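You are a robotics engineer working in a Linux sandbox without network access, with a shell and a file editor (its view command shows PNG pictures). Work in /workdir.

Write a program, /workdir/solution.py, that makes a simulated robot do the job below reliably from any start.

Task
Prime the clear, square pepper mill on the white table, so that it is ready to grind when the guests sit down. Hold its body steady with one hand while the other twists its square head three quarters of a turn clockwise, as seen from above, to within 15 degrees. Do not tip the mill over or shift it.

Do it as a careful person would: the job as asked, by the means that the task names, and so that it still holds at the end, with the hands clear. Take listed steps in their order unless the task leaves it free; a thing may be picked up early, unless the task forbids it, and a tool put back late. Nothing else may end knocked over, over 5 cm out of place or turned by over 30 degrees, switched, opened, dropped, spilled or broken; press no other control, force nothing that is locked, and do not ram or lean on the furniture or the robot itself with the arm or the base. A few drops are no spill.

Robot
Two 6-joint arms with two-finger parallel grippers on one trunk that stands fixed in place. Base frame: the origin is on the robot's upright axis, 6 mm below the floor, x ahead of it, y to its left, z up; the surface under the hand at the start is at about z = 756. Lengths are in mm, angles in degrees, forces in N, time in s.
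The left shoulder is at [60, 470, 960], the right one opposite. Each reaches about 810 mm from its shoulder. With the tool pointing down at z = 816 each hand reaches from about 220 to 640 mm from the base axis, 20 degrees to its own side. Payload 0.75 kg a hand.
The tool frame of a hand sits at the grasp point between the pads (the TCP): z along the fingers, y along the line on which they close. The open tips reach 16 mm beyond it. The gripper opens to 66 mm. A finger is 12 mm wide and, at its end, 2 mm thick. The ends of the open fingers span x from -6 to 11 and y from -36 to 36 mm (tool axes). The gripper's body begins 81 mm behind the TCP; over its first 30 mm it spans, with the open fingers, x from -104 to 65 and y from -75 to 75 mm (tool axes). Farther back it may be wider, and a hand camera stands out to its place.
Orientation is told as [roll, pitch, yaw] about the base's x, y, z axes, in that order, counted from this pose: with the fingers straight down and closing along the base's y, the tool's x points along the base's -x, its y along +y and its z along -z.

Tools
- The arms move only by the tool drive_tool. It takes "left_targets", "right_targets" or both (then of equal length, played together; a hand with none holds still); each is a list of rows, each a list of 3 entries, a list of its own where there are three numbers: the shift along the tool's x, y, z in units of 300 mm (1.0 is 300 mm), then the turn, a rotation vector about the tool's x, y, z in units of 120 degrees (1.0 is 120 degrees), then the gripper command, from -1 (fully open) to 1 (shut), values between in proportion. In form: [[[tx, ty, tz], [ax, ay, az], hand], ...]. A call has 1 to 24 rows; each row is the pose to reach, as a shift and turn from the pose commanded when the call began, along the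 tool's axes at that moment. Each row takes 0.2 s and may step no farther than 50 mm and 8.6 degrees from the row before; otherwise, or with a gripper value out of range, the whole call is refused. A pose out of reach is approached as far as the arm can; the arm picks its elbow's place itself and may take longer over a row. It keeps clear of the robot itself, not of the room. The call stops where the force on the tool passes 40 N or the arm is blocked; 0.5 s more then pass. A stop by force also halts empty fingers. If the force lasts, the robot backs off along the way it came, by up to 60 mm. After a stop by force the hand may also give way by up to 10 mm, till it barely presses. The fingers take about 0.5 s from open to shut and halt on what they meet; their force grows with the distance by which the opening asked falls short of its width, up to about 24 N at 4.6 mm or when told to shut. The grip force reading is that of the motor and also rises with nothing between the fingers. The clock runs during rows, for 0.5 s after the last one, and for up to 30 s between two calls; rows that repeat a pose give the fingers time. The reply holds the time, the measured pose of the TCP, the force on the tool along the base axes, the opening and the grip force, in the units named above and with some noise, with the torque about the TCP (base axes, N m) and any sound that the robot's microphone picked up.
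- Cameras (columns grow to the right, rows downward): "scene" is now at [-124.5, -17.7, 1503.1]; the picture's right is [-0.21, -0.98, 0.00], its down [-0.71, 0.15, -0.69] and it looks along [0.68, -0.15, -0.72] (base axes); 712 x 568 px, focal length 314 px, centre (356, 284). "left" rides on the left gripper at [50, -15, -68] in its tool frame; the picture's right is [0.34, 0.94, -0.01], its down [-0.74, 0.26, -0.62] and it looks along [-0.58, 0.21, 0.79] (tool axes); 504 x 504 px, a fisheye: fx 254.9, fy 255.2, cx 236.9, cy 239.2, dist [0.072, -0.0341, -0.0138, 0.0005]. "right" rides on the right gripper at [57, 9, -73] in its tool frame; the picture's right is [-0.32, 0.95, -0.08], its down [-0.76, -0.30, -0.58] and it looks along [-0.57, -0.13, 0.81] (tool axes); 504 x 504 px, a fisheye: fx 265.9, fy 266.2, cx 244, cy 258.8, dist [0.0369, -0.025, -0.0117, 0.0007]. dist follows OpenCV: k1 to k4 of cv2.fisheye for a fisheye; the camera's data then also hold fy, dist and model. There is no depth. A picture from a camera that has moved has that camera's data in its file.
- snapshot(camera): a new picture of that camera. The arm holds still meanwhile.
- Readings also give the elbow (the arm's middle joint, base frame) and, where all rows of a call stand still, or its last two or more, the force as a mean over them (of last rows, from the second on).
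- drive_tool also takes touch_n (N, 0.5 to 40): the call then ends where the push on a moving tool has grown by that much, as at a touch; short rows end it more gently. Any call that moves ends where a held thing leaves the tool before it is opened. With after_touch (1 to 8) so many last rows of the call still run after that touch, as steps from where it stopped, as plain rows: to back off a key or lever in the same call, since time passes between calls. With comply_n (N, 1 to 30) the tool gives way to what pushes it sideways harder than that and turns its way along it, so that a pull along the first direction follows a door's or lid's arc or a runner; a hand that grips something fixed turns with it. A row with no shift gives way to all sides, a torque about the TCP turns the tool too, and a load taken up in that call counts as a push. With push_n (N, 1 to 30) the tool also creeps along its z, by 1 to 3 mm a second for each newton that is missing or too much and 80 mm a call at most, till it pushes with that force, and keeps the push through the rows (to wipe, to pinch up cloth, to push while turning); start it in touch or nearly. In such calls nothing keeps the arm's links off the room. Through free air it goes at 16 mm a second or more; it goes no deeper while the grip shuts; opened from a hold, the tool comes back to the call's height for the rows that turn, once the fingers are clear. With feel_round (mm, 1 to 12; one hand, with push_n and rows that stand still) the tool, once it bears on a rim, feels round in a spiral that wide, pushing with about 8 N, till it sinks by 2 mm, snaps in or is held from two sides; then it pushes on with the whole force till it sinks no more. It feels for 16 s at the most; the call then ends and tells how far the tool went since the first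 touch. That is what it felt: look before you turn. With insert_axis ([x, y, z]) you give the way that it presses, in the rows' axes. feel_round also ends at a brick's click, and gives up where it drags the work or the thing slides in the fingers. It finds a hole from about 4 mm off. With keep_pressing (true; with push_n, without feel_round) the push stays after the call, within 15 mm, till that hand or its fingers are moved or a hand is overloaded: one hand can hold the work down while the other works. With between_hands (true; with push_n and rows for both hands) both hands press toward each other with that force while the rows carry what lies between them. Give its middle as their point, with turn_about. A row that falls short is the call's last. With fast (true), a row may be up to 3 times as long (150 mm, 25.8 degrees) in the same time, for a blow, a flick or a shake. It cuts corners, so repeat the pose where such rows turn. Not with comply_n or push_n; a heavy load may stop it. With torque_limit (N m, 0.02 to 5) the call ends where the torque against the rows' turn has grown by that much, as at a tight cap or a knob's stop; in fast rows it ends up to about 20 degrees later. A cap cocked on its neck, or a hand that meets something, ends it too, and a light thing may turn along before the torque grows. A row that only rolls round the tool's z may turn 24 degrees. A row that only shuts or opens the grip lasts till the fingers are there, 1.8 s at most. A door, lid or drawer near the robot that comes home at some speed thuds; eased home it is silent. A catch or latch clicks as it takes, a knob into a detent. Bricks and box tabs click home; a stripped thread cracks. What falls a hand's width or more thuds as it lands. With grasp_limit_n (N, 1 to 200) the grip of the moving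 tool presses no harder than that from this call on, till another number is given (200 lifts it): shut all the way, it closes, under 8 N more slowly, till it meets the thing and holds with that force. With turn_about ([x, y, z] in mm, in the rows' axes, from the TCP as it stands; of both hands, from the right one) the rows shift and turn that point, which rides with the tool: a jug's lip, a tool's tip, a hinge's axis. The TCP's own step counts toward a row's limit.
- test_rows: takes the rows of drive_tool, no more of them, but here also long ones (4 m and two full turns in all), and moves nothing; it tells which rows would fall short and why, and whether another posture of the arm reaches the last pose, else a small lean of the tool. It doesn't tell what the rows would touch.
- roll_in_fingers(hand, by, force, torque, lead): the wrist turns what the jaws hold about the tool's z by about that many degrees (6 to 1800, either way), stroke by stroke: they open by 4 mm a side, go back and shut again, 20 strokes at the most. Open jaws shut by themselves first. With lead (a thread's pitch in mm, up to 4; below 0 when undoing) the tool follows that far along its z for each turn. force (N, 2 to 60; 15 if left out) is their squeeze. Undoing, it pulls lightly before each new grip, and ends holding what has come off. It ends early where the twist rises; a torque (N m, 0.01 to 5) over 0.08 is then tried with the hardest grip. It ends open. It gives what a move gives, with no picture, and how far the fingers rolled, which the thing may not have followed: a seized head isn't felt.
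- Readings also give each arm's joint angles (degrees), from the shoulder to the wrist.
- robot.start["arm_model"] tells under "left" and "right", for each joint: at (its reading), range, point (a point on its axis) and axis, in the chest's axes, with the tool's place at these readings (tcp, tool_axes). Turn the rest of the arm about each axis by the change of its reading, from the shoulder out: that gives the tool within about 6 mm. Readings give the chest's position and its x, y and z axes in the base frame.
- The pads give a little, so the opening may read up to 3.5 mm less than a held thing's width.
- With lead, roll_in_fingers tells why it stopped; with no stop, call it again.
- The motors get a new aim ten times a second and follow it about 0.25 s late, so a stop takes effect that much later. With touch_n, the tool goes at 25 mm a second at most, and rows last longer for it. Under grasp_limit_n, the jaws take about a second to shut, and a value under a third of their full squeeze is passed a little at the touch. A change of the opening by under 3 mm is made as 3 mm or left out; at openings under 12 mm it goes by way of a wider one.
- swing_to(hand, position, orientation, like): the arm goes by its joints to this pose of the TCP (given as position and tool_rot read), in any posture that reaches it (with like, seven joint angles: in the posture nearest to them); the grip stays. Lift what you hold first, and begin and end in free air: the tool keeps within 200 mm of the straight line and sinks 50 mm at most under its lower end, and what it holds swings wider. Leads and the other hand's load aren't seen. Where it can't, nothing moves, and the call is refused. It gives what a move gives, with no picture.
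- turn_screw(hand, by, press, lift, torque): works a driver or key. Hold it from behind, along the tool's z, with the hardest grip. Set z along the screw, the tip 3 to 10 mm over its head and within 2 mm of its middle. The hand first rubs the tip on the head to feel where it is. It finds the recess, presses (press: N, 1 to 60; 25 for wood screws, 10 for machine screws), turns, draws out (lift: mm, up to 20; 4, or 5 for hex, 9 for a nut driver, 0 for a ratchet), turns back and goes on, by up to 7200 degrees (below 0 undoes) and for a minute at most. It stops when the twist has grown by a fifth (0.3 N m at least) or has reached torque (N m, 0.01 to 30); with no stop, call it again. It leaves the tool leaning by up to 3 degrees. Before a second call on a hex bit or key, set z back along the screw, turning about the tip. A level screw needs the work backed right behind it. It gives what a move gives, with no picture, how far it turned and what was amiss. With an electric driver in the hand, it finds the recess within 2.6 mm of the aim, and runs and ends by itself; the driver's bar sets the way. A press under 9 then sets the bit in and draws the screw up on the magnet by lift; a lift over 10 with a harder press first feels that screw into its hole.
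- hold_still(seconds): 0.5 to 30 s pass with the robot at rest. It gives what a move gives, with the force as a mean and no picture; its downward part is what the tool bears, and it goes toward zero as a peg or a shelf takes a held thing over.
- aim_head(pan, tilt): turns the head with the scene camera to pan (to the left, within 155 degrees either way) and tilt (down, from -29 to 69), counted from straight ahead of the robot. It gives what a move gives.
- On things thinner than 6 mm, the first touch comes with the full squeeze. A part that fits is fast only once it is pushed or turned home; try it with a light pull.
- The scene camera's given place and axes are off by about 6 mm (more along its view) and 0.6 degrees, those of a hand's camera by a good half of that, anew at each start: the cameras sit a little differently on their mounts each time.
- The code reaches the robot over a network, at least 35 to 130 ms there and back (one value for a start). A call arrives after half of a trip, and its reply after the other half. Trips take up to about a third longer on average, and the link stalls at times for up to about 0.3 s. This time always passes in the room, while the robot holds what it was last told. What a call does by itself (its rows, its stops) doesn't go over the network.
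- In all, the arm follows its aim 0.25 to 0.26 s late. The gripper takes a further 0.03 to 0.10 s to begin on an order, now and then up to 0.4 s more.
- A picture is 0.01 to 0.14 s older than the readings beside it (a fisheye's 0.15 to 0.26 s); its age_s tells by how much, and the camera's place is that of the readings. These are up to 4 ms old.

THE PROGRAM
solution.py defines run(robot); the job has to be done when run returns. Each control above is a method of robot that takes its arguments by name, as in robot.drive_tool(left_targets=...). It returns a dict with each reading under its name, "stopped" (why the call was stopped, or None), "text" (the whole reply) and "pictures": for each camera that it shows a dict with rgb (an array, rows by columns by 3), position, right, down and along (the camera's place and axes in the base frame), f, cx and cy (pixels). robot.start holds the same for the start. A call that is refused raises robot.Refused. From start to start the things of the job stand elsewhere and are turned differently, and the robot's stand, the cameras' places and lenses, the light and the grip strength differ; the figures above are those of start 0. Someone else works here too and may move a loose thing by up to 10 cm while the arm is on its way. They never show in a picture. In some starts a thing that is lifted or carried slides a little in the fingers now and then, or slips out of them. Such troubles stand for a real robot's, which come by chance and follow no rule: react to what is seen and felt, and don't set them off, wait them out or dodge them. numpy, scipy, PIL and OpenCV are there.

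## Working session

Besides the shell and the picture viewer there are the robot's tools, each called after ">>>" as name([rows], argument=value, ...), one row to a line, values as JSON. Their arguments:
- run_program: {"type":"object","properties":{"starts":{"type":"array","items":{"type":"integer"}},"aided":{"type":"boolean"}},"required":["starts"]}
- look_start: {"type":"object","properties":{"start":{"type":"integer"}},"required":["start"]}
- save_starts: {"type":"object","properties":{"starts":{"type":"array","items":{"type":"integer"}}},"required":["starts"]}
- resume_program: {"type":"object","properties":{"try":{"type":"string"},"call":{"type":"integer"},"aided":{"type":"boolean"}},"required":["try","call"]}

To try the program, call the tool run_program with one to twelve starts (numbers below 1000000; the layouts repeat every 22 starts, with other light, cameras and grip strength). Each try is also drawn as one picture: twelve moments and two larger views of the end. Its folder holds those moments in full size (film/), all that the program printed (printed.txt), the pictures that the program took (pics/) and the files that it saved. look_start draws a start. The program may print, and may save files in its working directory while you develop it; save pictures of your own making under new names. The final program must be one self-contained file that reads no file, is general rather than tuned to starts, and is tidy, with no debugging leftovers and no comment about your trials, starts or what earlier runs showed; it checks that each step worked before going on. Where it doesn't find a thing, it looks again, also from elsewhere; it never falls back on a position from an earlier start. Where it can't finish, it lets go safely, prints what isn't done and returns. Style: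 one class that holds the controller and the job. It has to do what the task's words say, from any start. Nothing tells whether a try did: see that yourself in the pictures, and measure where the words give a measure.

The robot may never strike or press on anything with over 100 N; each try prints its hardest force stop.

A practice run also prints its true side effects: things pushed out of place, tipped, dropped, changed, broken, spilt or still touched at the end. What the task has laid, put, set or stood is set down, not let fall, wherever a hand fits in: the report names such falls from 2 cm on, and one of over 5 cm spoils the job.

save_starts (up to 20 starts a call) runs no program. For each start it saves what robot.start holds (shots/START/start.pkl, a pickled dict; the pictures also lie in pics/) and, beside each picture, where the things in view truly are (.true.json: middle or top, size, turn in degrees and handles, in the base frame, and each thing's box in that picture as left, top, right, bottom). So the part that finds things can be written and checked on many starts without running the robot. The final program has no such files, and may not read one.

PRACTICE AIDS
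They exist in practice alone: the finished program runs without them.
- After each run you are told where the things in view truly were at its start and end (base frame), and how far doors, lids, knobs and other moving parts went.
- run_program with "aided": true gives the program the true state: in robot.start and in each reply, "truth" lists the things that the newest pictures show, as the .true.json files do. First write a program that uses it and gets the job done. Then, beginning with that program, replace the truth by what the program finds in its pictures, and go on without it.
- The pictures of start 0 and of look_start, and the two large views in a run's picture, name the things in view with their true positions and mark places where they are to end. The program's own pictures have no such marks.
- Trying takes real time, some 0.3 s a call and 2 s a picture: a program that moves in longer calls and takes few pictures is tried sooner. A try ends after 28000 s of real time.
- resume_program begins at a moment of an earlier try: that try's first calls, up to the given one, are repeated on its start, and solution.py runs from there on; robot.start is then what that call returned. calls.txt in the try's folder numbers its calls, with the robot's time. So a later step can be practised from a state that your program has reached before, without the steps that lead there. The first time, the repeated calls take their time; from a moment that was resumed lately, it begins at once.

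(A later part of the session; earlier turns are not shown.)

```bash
        if not clear and eye[2] - CORE_TOP > 0.3 * np.hypot(eye[0], eye[1]):
            edges = edges[:-3]
        dark_count = len(edges)
        if clear:
            edges += self.box_edges(eye, 0, BODY_TOP)
        if head is not None:
            edges += self.box_edges(eye, HEAD_BOTTOM, HEAD_TOP, head)
        return self.match(pic, pose, [(piece - MIDDLE * UP, vague) for piece, vague in edges], dark_count)

    @staticmethod
    def align(match, prior, off, step, widths):
        """The step that lays the edges on their marks, and the information that they give."""
        for width in widths:
            blur = match.blur * width
            miss = match.offsets - (match.jac @ step)[:, None]
            belief = match.weights * np.exp(-0.5 * (miss / (1.6 * blur)) ** 2)
            belief = belief / (belief.sum(1, keepdims=True) + 0.15) / blur ** 2
            info = match.jac.T @ (match.jac * belief.sum(1, keepdims=True))
            step = step + np.linalg.solve(info + prior, match.jac.T @ (belief * miss).sum(1) - prior @ (off + step))
        return step, info

    @staticmethod
    def support(match, steps, width=1.0):
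        """How much of the edges lies on marks after each of these steps."""
        miss = match.offsets - (steps @ match.jac.T)[..., None]
        return (match.weights * np.exp(-0.5 * (miss / (1.6 * width * match.blur)) ** 2)).max(-1).sum(-1)

    def fit_core(self, pic, guess, cov):
        """The mill's pose but for its yaw, near a guess; None if its core doesn't show there."""
        prior = np.linalg.inv(cov)
        best = (-1.0, guess)
        for spread in (1.5, 0.7, 0.3):
            around = best[1]
            for turn in self.random.multivariate_normal(np.zeros(3), cov[3:, 3:], 8) * [1, 1, 0] * min(spread, 1):
                axes = rot(turn) @ around[1]
                places = self.random.multivariate_normal(around[0], cov[:3, :3] * spread ** 2, 700)
                score = sum(self.core_score(pic, places, axes[:, 2], gap) for gap in (2.5, 5)) / 2
                off = places - guess[0]
                score -= 0.002 * (off @ np.linalg.inv(cov[:3, :3]) * off).sum(1)
                if score.max() > best[0]:
                    best = (score.max(), (places[score.argmax()], axes))
        pose = best[1]
        for widths in ((8, 6, 4, 3), (4, 3, 2, 1.5)):
            match = self.match_mill(pic, pose, clear=False)
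            step, info = self.align(match, prior, difference(pose, guess), np.zeros(6), widths)
            pose = moved(pose, step)
        self.dbg_core = (best[0], self.core_score(pic, pose[0][None], pose[1][:, 2], 2.5)[0]) #DBG
        if self.core_score(pic, pose[0][None], pose[1][:, 2], 2.5)[0] < 0.25:
            return None
        return pose, info

    def fit_mill(self, pic, guess, cov, yaws, head):
        """Fit the whole outline from each of these yaws: (support, pose, information), best first."""
        core = self.fit_core(pic, guess, cov)
        if core is None:
            return []
        prior = np.linalg.inv(cov)
        off = difference(core[0], guess) * [1, 1, 1, 1, 1, 0]
        scatter = np.linalg.inv(core[1] / 2 + prior + np.diag([0, 0, 0, 0, 0, 1 / 9]))
        fits = []
        for yaw in yaws:
            pose = (core[0][0], core[0][1] @ rot(UP * yaw))
            match = self.match_mill(pic, pose, head=head)

            def merit(steps, width):
                return self.support(match, steps, width) - 0.15 * ((steps + off) @ prior * (steps + off)).sum(1)

            steps = self.random.multivariate_normal(np.zeros(6), scatter, 400, method="eigh")
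            tries = [self.align(match, prior, off, step, (1.3, 1, 1, 1))
                     for step in steps[np.argsort(-merit(steps, 1.3))[:4]]]
            merits = merit(np.array([step for step, _ in tries]), 1.0)
            step, info = tries[merits.argmax()]
            fits.append((merits.max(), moved(pose, step), info))
        return sorted(fits, key=lambda fit: -fit[0])

    # ------------------------------------------------------------------ the filter

    def begin_estimate(self, middle, eye):
        """Start afresh from a place that was seen from eye."""
        self.anchor = (middle, np.eye(3))
        self.state = np.r_[np.zeros(6), ARM_MEAN, ARM_MEAN]
        self.cov = np.diag(np.r_[11, 11, 3, 0.1, 0.1, 60, ARM_SPREAD, ARM_SPREAD] ** 2)
        ray = (middle - eye) / (middle - eye)[2]
        self.cov[:3, :3] += 10 ** 2 * np.outer(ray, ray)
        self.yaw_votes = np.zeros(len(YAWS))

    def mill(self):
        return moved(self.anchor, self.state[:6])

    def correct(self, jac, miss, noise):
        gain = self.cov @ jac.T @ np.linalg.inv(jac @ self.cov @ jac.T + noise)
        self.state = self.state + gain @ miss
        self.cov = self.cov - gain @ jac @ self.cov
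        self.cov = (self.cov + self.cov.T) / 2
        self.anchor, self.state[:6] = self.mill(), 0

    def loosen(self):
        """Allow for the mill having given way to a hand."""
        self.cov[:6, :6] += np.diag([4, 4, 2, 2.5, 2.5, 3]) ** 2

    def expected(self, hand):
        """How the mill should appear to a hand, and how that changes with the state."""
        def view(state):
            return self.as_seen(hand, moved(self.anchor, state[:6]), state)

        guess = view(self.state)
        steps = 0.01 * np.eye(len(self.state))
        return guess, np.array([difference(view(self.state + step), guess) for step in steps]).T / 0.01

    def sight_fingers(self, hand, pic):
        """Learn where the camera sits on its hand from the open fingers' outline."""
        pieces = np.concatenate([
            self.line(a + 0.1 * (b - a), b + 0.1 * (a - b), n)
            for outline in (FINGER_OUTLINE[::-1], FINGER_OUTLINE * [1, -1, 1])
            for a, b, n in zip(outline, outline[1:], (4, 2, 4))])
        place, axes = self.read_pose(hand)
        normals = self.edge_marks(pic, pieces @ axes.T + place, np.ones(len(pieces), bool))[0]
        shifts = block(*[np.arange(-11, 12)] * 3)
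        at = self.project(pic, (pieces[:, SAMPLES // 2] + shifts[:, None]) @ axes.T + place)
        score = sum(np.clip(self.pixel(pic.log, at + gap * normals) - self.pixel(pic.log, at - gap * normals),
                            -0.2, 0.6).mean(1) for gap in (2, 5)) / 2
        if score.max() < 0.42:
            return
        pose = (place + axes @ shifts[score.argmax()], axes)
        match = self.match(pic, pose, [(piece, 0.1) for piece in pieces], len(pieces))
        prior = np.diag([0.1] * 3 + [1e4] * 3)
        step, _ = self.align(match, prior, np.zeros(6), np.zeros(6), (4, 3, 2, 1.5))
        jac = np.eye(len(self.state))[ARM_STATE[hand] + 12:][:3]
        shift = (place - pose[0] - step[:3]) @ axes
        print('fingers', hand, shift, score.max()) #DBG
        self.correct(jac, shift - jac @ self.state, np.diag([1.2, 0.7, 1.5]) ** 2)

    def look(self, hand, pic=None):
        """Find the mill with a hand's camera and learn from that; returns the picture and the pose in it."""
        pic = pic or self.picture(hand)
        guess, jac = self.expected(hand)
        self.mask_hands(pic, hand, guess)
        cov = jac @ self.cov @ jac.T
        search = 2 * cov + np.diag([4, 4, 4, 1.5, 1.5, 0]) ** 2
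        search[5], search[:, 5], search[5, 5] = 0, 0, 8 ** 2
        untouched = self.home is None
        yaws = np.arange(-42, 45, 6) if untouched else (-6, 0, 6)
        fits = self.fit_mill(pic, guess, search, yaws, self.head_start if untouched else None)
        if not fits:
            dbg_look(self, hand, pic, guess, None, None, None) #DBG
            raise self.Lost(f"the {hand} camera doesn't show the mill")
        turns = np.array([wrap(rotvec(guess[1].T @ pose[1])[2], 90) for _, pose, _ in fits])
        merits = np.array([fit[0] for fit in fits])
        if untouched:
            apart = wrap(YAWS[:, None] - bearing(self.mill()[1][:, 0]) - turns, 90)
            self.yaw_votes += np.maximum((merits - (apart / 5) ** 2).max(1), np.median(merits))
        _, pose, info = fits[np.argmax(merits - turns ** 2 / (2 * cov[5, 5] + 8))]
        noise = 2 * np.linalg.inv(info + 1e-4 * np.eye(6)) + np.diag([0.6, 0.6, 0.6, 0.35, 0.35, 0.8]) ** 2
        miss = difference(pose, guess)
        surprise = miss @ np.linalg.solve(cov + noise, miss)
        dbg_look(self, hand, pic, guess, pose, surprise, (merits[0], turns[0])) #DBG
        if miss[:3] @ np.linalg.solve((cov + noise)[:3, :3] + np.eye(3), miss[:3]) > 25:
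            raise self.Lost("the mill has moved")
        self.correct(jac, miss, noise * max(1, surprise / 15))
        return pic, pose

    def head_angle(self, pic, pose, near, span):
        """The head's turn on the body (anticlockwise) within span of near, and how clearly it shows."""
        eye = (pic.place - pose[0]) @ pose[1] + MIDDLE * UP
        steps = self.random.normal(size=(150, 6)) * [0.7, 0.7, 0.7, 0, 0, 0]
        angles = near + np.arange(-45, 45, 1.5)
        merits = []
        for angle in angles:
            edges = self.box_edges(eye, HEAD_BOTTOM, HEAD_TOP, angle)
            match = self.match(pic, pose, [(piece - MIDDLE * UP, vague) for piece, vague in edges], 0)
            merits.append(self.support(match, steps).max())
        merits = gaussian_filter1d(merits, 1, mode="wrap")
        best = np.argmax(merits * (np.abs(angles - near) <= span))
        print('   head near %.1f -> %.1f  clear %.1f  global %.1f' % (near, angles[best], merits[best] - np.median(merits), angles[merits.argmax()])) #DBG
        return angles[best], merits[best] - np.median(merits)

    # ------------------------------------------------------------- finding the mill

    def spot(self, pic):
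        """The mill's middle in a picture of the scene camera, or None."""
        places = block(np.arange(-300, 1000, 6), np.arange(-1400, 1400, 6), (TABLE_HEIGHT + MIDDLE,))
        across = unit(np.cross(places - pic.place, UP))
        at = self.project(pic, places - 15 * UP + np.array([0, -30, 30])[:, None, None] * across)
        shade = self.pixel(pic.log, at)
        white = np.quantile(pic.log, 0.97) - 0.7
        beside = shade[1:].min(0)
        places = places[self.pixel(pic.usable, at).all(0) & (beside > shade[0] + 0.35) & (beside > white)]
        if not len(places):
            return None
        places = (places[:, None] + block((-1.5, 1.5), (-1.5, 1.5), (0,))).reshape(-1, 3)
        score = sum(self.core_score(pic, places, UP, gap) for gap in (5, 9)) / 2
        dbg_spot(self, places, score) #DBG
        return places[score.argmax()] if score.max() > 0.38 else None

    def find_mill(self, pic=None):
        """Find the mill with the scene camera, turning the head about if need be."""
        pic = pic or self.picture("scene")
        for aim in ((0, 48), (-45, 40), (45, 40), (-85, 35), (85, 35), None):
            middle = self.spot(pic)
            if middle is not None:
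                self.begin_estimate(middle, pic.place)
                return
            if aim:
                self.read(self.robot.aim_head(pan=aim[0], tilt=aim[1]))
                pic = self.picture("scene")
        raise self.Lost("the scene camera doesn't show the mill")

    def outward(self, hand):
        """The bearing from a shoulder to the mill."""
        return bearing(self.mill()[0] - self.arms[hand].points[1])

    def survey(self):
        """Look down on the mill with both hands, to learn how it is turned."""
        for hand in HANDS:
            if np.linalg.norm(self.mill()[0] - self.arms[hand].points[1]) > 850:
                raise self.Failed(f"the mill stands beyond the {hand} arm's reach and may not be shifted")
        for hand in HANDS:
            toward = rot(UP * self.outward(hand))
            self.swing(hand, (self.mill()[0] + toward @ [-150, 0, 185], toward @ rot([0, -20, 0]) @ FINGERS_DOWN))
        pics = {hand: self.picture(hand) for hand in HANDS}
        for hand in HANDS:
            self.sight_fingers(hand, pics[hand])
        before = self.anchor, self.state.copy(), self.cov.copy()
        for hand in HANDS:
            self.look(hand, pics[hand])
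        yaw = YAWS[self.yaw_votes.argmax()]
        self.anchor, self.state, self.cov = (before[0][0], rot(UP * yaw)), before[1], before[2]
        self.cov[5, 5] = 6 ** 2
        self.yaw_votes[:] = 0
        for hand in HANDS:
            self.look(hand, pics[hand])

    # -------------------------------------------------------------------- planning

    def aim(self, role, heading, back=0.0, lift=0.0):
        """A hand's pose for its grip, turned by heading about the mill's axis and drawn back."""
        middle, axes = self.mill()
        tool = axes @ rot(UP * heading) @ rot([0, role.dip - 90, 0]) @ FINGERS_DOWN
        return middle + (role.height + lift - MIDDLE) * axes[:, 2] - (role.short + back) * tool[:, 2], tool

    def ease(self, hand, q):
        """How far an arm is from its full stretch and its joints' ends, in mm or the like."""
        if q is None:
            return -np.inf
        points = self.chain(hand, q)[1]
        links = np.linalg.norm(points[[2, 4, 4]] - points[[1, 2, 1]], axis=1)
        limits = self.arms[hand].limits
        return min(links @ [1, 1, -1] - 5, 3 * (np.abs(q[:, None] - limits).min() - 1.5))

    def holds(self, hand):
        """The ways in which a hand can hold the body."""
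        yaw = bearing(self.mill()[1][:, 0])
        for heading in (0, 90, 180, 270):
            if abs(wrap(yaw + heading - self.outward(hand))) > 80:
                continue
            for dip, height in ((22, 66), (15, 74), (8, 82)):
                role = SimpleNamespace(hand=hand, heading=heading, dip=dip, height=height, short=5)
                role.q = self.posture(hand, self.aim(role, heading))
                role.ease = self.ease(hand, role.q)
                if role.ease > 0:
                    yield role

    def twists(self, hand):
        """The quarter circles through which a hand can carry the head."""
        straight = wrap(self.outward(hand) - bearing(self.mill()[1][:, 0]))
        headings = 5 * (round(straight / 5) + np.arange(-18, 19))
        for dip in (60, 52, 45, 38, 32, 15, 5):
            role = SimpleNamespace(hand=hand, dip=dip, height=143, short=6)
            joints = {18: self.posture(hand, self.aim(role, headings[18]))}
            for i in [*range(19, 37), *range(17, -1, -1)]:
                last = joints[i - 1 if i > 18 else i + 1]
                joints[i] = None if last is None else self.joints_for(hand, self.aim(role, headings[i]), last)
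            eases = [self.ease(hand, joints[i]) for i in range(37)]
            for i in range(19):
                ease = min(eases[i:i + 19])
                if ease > 0 and abs(joints[18][4]) > 8:
                    yield SimpleNamespace(**vars(role), end=headings[i], q=joints[i], ease=ease,
                                          bend=abs(joints[18][4]))

    def plan(self):
        """Share the work between the hands so that both reach well and keep clear of each other."""
        plans = []
        for holder, twister in (HANDS, HANDS[::-1]):
            tree, cloud = cKDTree(self.hand_cloud(holder)), self.hand_cloud(twister)
            twists = list(self.twists(twister))
            for hold in self.holds(holder):
                place, axes = self.aim(hold, hold.heading)
                gaps = {}
                for twist in twists:
                    if (hold.heading - twist.end) % 360 <= 90:
                        continue
                    heading = min(twist.end, twist.end + 90, key=lambda h: abs(wrap(h - hold.heading)))
                    if (twist.dip, heading) not in gaps:
                        pose = self.aim(twist, heading)
                        points = (cloud @ pose[1].T + pose[0] - place) @ axes
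                        gaps[twist.dip, heading] = min(tree.query(points, distance_upper_bound=50)[0].min(), 50)
                    gap = gaps[twist.dip, heading]
                    if gap > 10:
                        cost = (30 / (gap - 8) + 10 / hold.ease + 15 / twist.ease + 8 / (twist.bend - 5)
                                + 0.3 * (twist.end % 90 != 0) - 0.01 * hold.dip)
                        plans.append((cost, hold, twist))
                        plans[-1] += (gap,) #DBG
        if not plans:
            raise self.Failed("the hands can't both get at the mill where it stands")
        dbg_plan(self, plans) #DBG
        self.hold, self.twist = min(plans, key=lambda plan: plan[0])[1:3]

    # --------------------------------------------------------------------- the job

    def heading(self, role):
        """A hand's present heading about the mill's axis, within half a turn of the strokes' middle."""
        across = self.true_pose(role.hand)[1][:, 1] @ self.mill()[1]
        return role.end + 45 + wrap(bearing(across) - 90 - role.end - 45)

    def circle(self, heading, back):
        """Take the open twisting hand round the mill to a heading."""
        twist = self.twist
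        first = self.heading(twist)
        headings = np.linspace(first, heading, int(abs(heading - first) / 5) + 2)[1:]
        self.follow(twist.hand, [self.aim(twist, h, back) for h in headings])

    def take_hold(self):
        """Bring both hands up and grip the body. Whichever hand waits watches that the mill stays put."""
        hold, twist = self.hold, self.twist
        self.swing(hold.hand, self.aim(hold, hold.heading, 150, 50), hold.q)
        self.look(twist.hand)
        self.look(hold.hand)
        self.move(hold.hand, self.aim(hold, hold.heading, 110, 10))
        self.look(hold.hand)
        self.swing(twist.hand, self.aim(twist, twist.end, 130, 20), twist.q)
        self.look(twist.hand)
        self.move(twist.hand, self.aim(twist, twist.end, 70))
        self.look(twist.hand)
        for heading in (twist.end + 45, twist.end + 90):
            self.circle(heading, 70)
            self.look(twist.hand)
        self.look(hold.hand)
        self.move(hold.hand, self.aim(hold, hold.heading, 55))
        self.look(twist.hand)
        self.look(hold.hand)
        self.home = self.mill()
        print('votes', YAWS[self.yaw_votes.argmax()], 'home', self.home[0], bearing(self.home[1][:, 0])) #DBG
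        self.grip(hold, hold.heading)

    def grip(self, role, heading):
        """Slide the open fingers over the mill from close by and shut them."""
        self.move(role.hand, self.aim(role, heading, 42))
        self.settle(role.hand, self.aim(role, heading, 42))
        self.move(role.hand, self.aim(role, heading), 7)
        self.settle(role.hand, self.aim(role, heading))
        width = self.set_grip(role.hand, SHUT)
        self.loosen()

    def stroke(self, first, last):
        twist = self.twist
        self.circle(first, 70)
        pic, pose = self.look(twist.hand)
        self.head_angle(pic, pose, -self.turned, 20)
        self.grip(twist, first)
        n = int(abs(last - first) / 3) + 1
        for part in np.array_split(np.linspace(first, last, n + 1)[1:], n // 8 + 1):
            self.follow(twist.hand, [self.aim(twist, h) for h in part])
        self.turned += first - self.heading(twist)
        self.set_grip(twist.hand, OPEN)
        self.draw_back(twist.hand, 70)
        pic, pose = self.look(twist.hand)
        self.head_angle(pic, pose, -self.turned, 20)

    def draw_back(self, hand, distance):
        place, axes = self.true_pose(hand)
        self.move(hand, (place - distance * axes[:, 2], axes), 8)

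    def run(self):
        self.find_mill(self.prepared(self.robot.start["pictures"]["scene"]))
        self.survey()
        self.plan()
        self.take_hold()
        for _ in range(6):
            if self.turned > TURN - 4:
                break
            first = self.twist.end + 5 + (-self.turned - self.twist.end - 5) % 90
            self.stroke(first, max(self.twist.end, first - (TURN - self.turned)))
        self.set_grip(self.hold.hand, OPEN)
        self.draw_back(self.hold.hand, 130)
        self.draw_back(self.twist.hand, 60)
        pic, pose = self.look(self.twist.hand)
        self.head_angle(pic, pose, -self.turned, 20)


def run(robot):
    MillPrimer(robot).run()
EOF
cat > dev/dbg.py <<'EOF'

# ---- development logging
import pickle, time, traceback
np.set_printoptions(suppress=True, linewidth=250, formatter={'float': lambda x: '%5.1f' % x})
LOOKS = []
def dbg_truth(s):
    t = {x['name']: x for x in (s.reading.get('truth') or [])}
    if 'pepper mill' not in t: return ''
    m = t['pepper mill']
    return 'MILL %s yaw %s tilt %s head %s' % ([int(v) for v in m['centre']], m['yaw'], m['tilt'], t.get('pepper mill head', {}).get('now'))
def dbg_move(s, hand, q, run, goal, tag='move'):
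    r = s.reading
    print('%5s %s t%5.1f' % (tag, hand[0], r['t']), 'err', difference(s.true_pose(hand), goal), 'dq', s.arms[hand].q - q, ''.join('+' if x > .15 else '-' if x < -.15 else '.' for x in run),
          'w', r['left_grip_width'], r['right_grip_width'], 'F%3.0f' % np.linalg.norm(r[hand + '_force']), dbg_truth(s))
def dbg_look(s, hand, pic, guess, pose, surprise, extra):
    LOOKS.append(dict(hand=hand, pic=dict(vars(pic), grey=None, log=None), guess=guess, pose=pose, turned=s.turned))
    if pose is None: print(' look', hand[0], 'LOST', s.dbg_core); return
    print(' look %s #%d' % (hand[0], len(LOOKS) - 1), 'miss', difference(pose, guess), 'surprise %.0f core %.2f %.2f merit %.1f at %.1f' % (surprise, *s.dbg_core, *extra),
          '' if s.home is None else difference(s.mill(), s.home) + difference(pose, guess))
def dbg_spot(s, places, score):
    b = places[score.argmax()]; far = np.linalg.norm(places - b, axis=1) > 80
    print(' spot', b, '%.2f next %.2f' % (score.max(), score[far].max() if far.any() else 0), len(places))
def dbg_plan(s, plans):
    c, h, t, gap = min(plans, key=lambda p: p[0]); yaw = bearing(s.mill()[1][:, 0])
    print('PLAN cost %.2f hold %s hd %.0f dip %d ease %.0f q %s | twist dip %d end %.0f (%d) ease %.0f bend %.0f gap %.0f' % (c, h.hand, wrap(h.heading + yaw), h.dip, h.ease, np.int32(h.q), t.dip, wrap(t.end + yaw), t.end % 90, t.ease, t.bend, gap))
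def run(robot):
    job = MillPrimer(robot); t0 = time.process_time()
    try: job.run()
    except Exception: print(traceback.format_exc())
    for h in HANDS:
        print(h, 'lags', job.arms[h].lags[0], job.arms[h].lags[1], 'cal', None if job.state is None else job.state[ARM_STATE[h]:][:18])
    print('cpu %.0f' % (time.process_time() - t0))
    pickle.dump(LOOKS, open('looks.pkl', 'wb'))
    print(('.' * 10 + '\n') * 1)
EOF
cat > dev/build.sh <<'EOF'
#!/bin/bash
cd /workdir
if [ "$1" = final ]; then grep -v '#DBG' dev/main.py > solution.py; else cat dev/main.py dev/dbg.py > solution.py; fi
cat dev/main.py dev/dbg.py > dev/sol_dbg.py
python3 -m py_compile solution.py
EOF
chmod +x dev/build.sh; dev/build.sh
cat > dev/offplan.py <<'EOF'
import sys,os,json; sys.path.insert(0,'/workdir/dev')
from sol_dbg import *
for i in sorted(map(int,os.listdir('/workdir/shots')))[:22]:
    s=pickle.load(open(f'/workdir/shots/{i}/start.pkl','rb'))
    t=json.load(open(f'/workdir/shots/{i}/pics/000_scene.true.json'))['things'][0]
    j=MillPrimer(SimpleNamespace(start=s)); pic=j.prepared(s['pictures']['scene'])
    true=np.r_[t['centre'][:2],t['foot_top_z'][0]+65]; t0=time.time()
    print(i,true[:2],end=' ')
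    if sys.argv[1]=='spot': m=j.spot(pic); continue
    j.begin_estimate(true,pic.place); j.anchor=(true,rot(UP*t['yaw']))
    try: j.plan()
    except j.Failed as e: print(e)
EOF
time python3 dev/offplan.py spot; time python3 dev/offplan.py plan
```

```text
0 [512.0  25.0]  spot [520.5  23.5 821.0] 0.57 next 0.41 1792
1 [426.0 120.0]  spot [427.5 125.5 821.0] 0.55 next 0.21 1428
2 [394.0 -712.0]  spot [373.5 -693.5 821.0] 0.57 next 0.45 1464
3 [475.0   9.0]  spot [463.5  11.5 821.0] 0.58 next 0.46 3188
4 [452.0  38.0]  spot [439.5  50.5 821.0] 0.55 next 0.44 2508
5 [397.0 151.0]  spot [394.5 146.5 821.0] 0.58 next 0.24 1220
6 [507.0  12.0]  spot [508.5   8.5 821.0] 0.58 next 0.43 1364
7 [537.0   9.0]  spot [520.5  14.5 821.0] 0.60 next 0.46 4880
8 [424.0 -131.0]  spot [427.5 -123.5 821.0] 0.59 next 0.37 2180
9 [468.0  -4.0]  spot [451.5  -6.5 821.0] 0.59 next 0.46 2020
10 [ 87.0 -1118.0]  spot [ 91.5 -1149.5 821.0] 0.50 next 0.18 1300
11 [418.0   5.0]  spot [418.5   2.5 821.0] 0.60 next 0.45 1808
12 [510.0  94.0]  spot [508.5  86.5 821.0] 0.58 next 0.36 1824
13 [351.0 -11.0]  spot [343.5  -3.5 821.0] 0.58 next 0.41 3324
14 [537.0 -14.0]  spot [529.5  -9.5 821.0] 0.58 next 0.35 2080
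15 [457.0  25.0]  spot [448.5  26.5 821.0] 0.59 next 0.39 3808
16 [348.0   7.0]  spot [337.5  11.5 821.0] 0.59 next 0.41 2344
17 [573.0  33.0]  spot [571.5  38.5 821.0] 0.55 next 0.39 2528
18 [445.0   7.0]  spot [451.5  -0.5 821.0] 0.59 next 0.40 2548
19 [334.0 -74.0]  spot [328.5 -66.5 821.0] 0.59 next 0.48 2152
20 [414.0 -18.0]  spot [409.5 -18.5 821.0] 0.58 next 0.44 2524
21 [502.0   1.0]  spot [481.5   2.5 821.0] 0.59 next 0.45 2488
0 [512.0  25.0] PLAN cost 2.72 hold left hd -84 dip 8 ease 40 q [ 29  55  78 -68 -59  42] | twist dip 15 end 6 (0) ease 38 bend 26 gap 25
1 [426.0 120.0] PLAN cost 2.37 hold right hd 82 dip 8 ease 29 q [ 49  58  70 -50 -44  36] | twist dip 15 end -98 (0) ease 100 bend 48 gap 25
2 [394.0 -712.0] the hands can't both get at the mill where it stands
3 [475.0   9.0] PLAN cost 2.97 hold left hd -65 dip 8 ease 64 q [ 40  47  97 -31 -52  17] | twist dip 15 end 25 (0) ease 18 bend 31 gap 25
4 [452.0  38.0] PLAN cost 2.36 hold right hd 82 dip 8 ease 41 q [ 40  54  83 -54 -54  32] | twist dip 15 end -98 (0) ease 74 bend 40 gap 25
5 [397.0 151.0] PLAN cost 4.44 hold left hd -65 dip 8 ease 88 q [ 28  37 131 -37 -74   6] | twist dip 15 end 15 (80) ease 11 bend 20 gap 22
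6 [507.0  12.0] PLAN cost 2.65 hold left hd -84 dip 8 ease 37 q [ 31  56  77 -67 -58  41] | twist dip 15 end 6 (0) ease 44 bend 28 gap 25
7 [537.0   9.0] PLAN cost 6.07 hold left hd -71 dip 8 ease 41 q [ 33  54  79 -52 -49  34] | twist dip 15 end 9 (80) ease 18 bend 25 gap 15
8 [424.0 -131.0] PLAN cost 3.16 hold left hd -98 dip 22 ease 8 q [ 46  65  49 -95 -46  73] | twist dip 15 end 22 (30) ease 65 bend 50 gap 29
9 [468.0  -4.0] PLAN cost 2.45 hold right hd 77 dip 8 ease 53 q [ 36  50  91 -50 -56  27] | twist dip 15 end -103 (0) ease 51 bend 33 gap 25
10 [ 87.0 -1118.0] the hands can't both get at the mill where it stands
11 [418.0   5.0] PLAN cost 2.20 hold left hd -101 dip 22 ease 53 q [ 35  50  83 -89 -57  49] | twist dip 15 end 24 (35) ease 52 bend 38 gap 29
12 [510.0  94.0] PLAN cost 2.79 hold right hd 75 dip 8 ease 17 q [ 42  62  60 -55 -40  43] | twist dip 15 end -105 (0) ease 54 bend 37 gap 25
13 [351.0 -11.0] PLAN cost 2.00 hold left hd -93 dip 22 ease 76 q [ 44  43 101 -66 -49  33] | twist dip 15 end 37 (40) ease 62 bend 45 gap 30
14 [537.0 -14.0] PLAN cost 3.01 hold left hd -81 dip 8 ease 24 q [ 32  60  66 -68 -53  47] | twist dip 15 end 9 (0) ease 27 bend 27 gap 25
15 [457.0  25.0] PLAN cost 2.38 hold right hd 94 dip 22 ease 42 q [ 36  54  73 -87 -51  56] | twist dip 15 end -106 (70) ease 59 bend 37 gap 27
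16 [348.0   7.0] PLAN cost 1.95 hold right hd 100 dip 22 ease 77 q [ 42  42  98 -77 -53  39] | twist dip 15 end -125 (45) ease 69 bend 43 gap 31
17 [573.0  33.0] the hands can't both get at the mill where it stands
18 [445.0   7.0] PLAN cost 2.34 hold right hd 86 dip 8 ease 51 q [ 36  51  88 -61 -59  33] | twist dip 15 end -94 (0) ease 76 bend 36 gap 25
19 [334.0 -74.0] PLAN cost 1.99 hold left hd -96 dip 22 ease 61 q [ 50  48  90 -69 -45  40] | twist dip 15 end 34 (40) ease 66 bend 53 gap 30
20 [414.0 -18.0] PLAN cost 2.19 hold right hd 100 dip 22 ease 64 q [ 34  47  88 -88 -57  47] | twist dip 15 end -115 (55) ease 52 bend 35 gap 29
21 [502.0   1.0] PLAN cost 2.64 hold left hd -77 dip 8 ease 47 q [ 34  52  83 -56 -53  34] | twist dip 15 end 13 (0) ease 37 bend 29 gap 25
real	0m4.642s
user	0m6.508s
sys	0m0.537s

real	1m18.339s
user	1m18.438s
sys	0m0.081s
```

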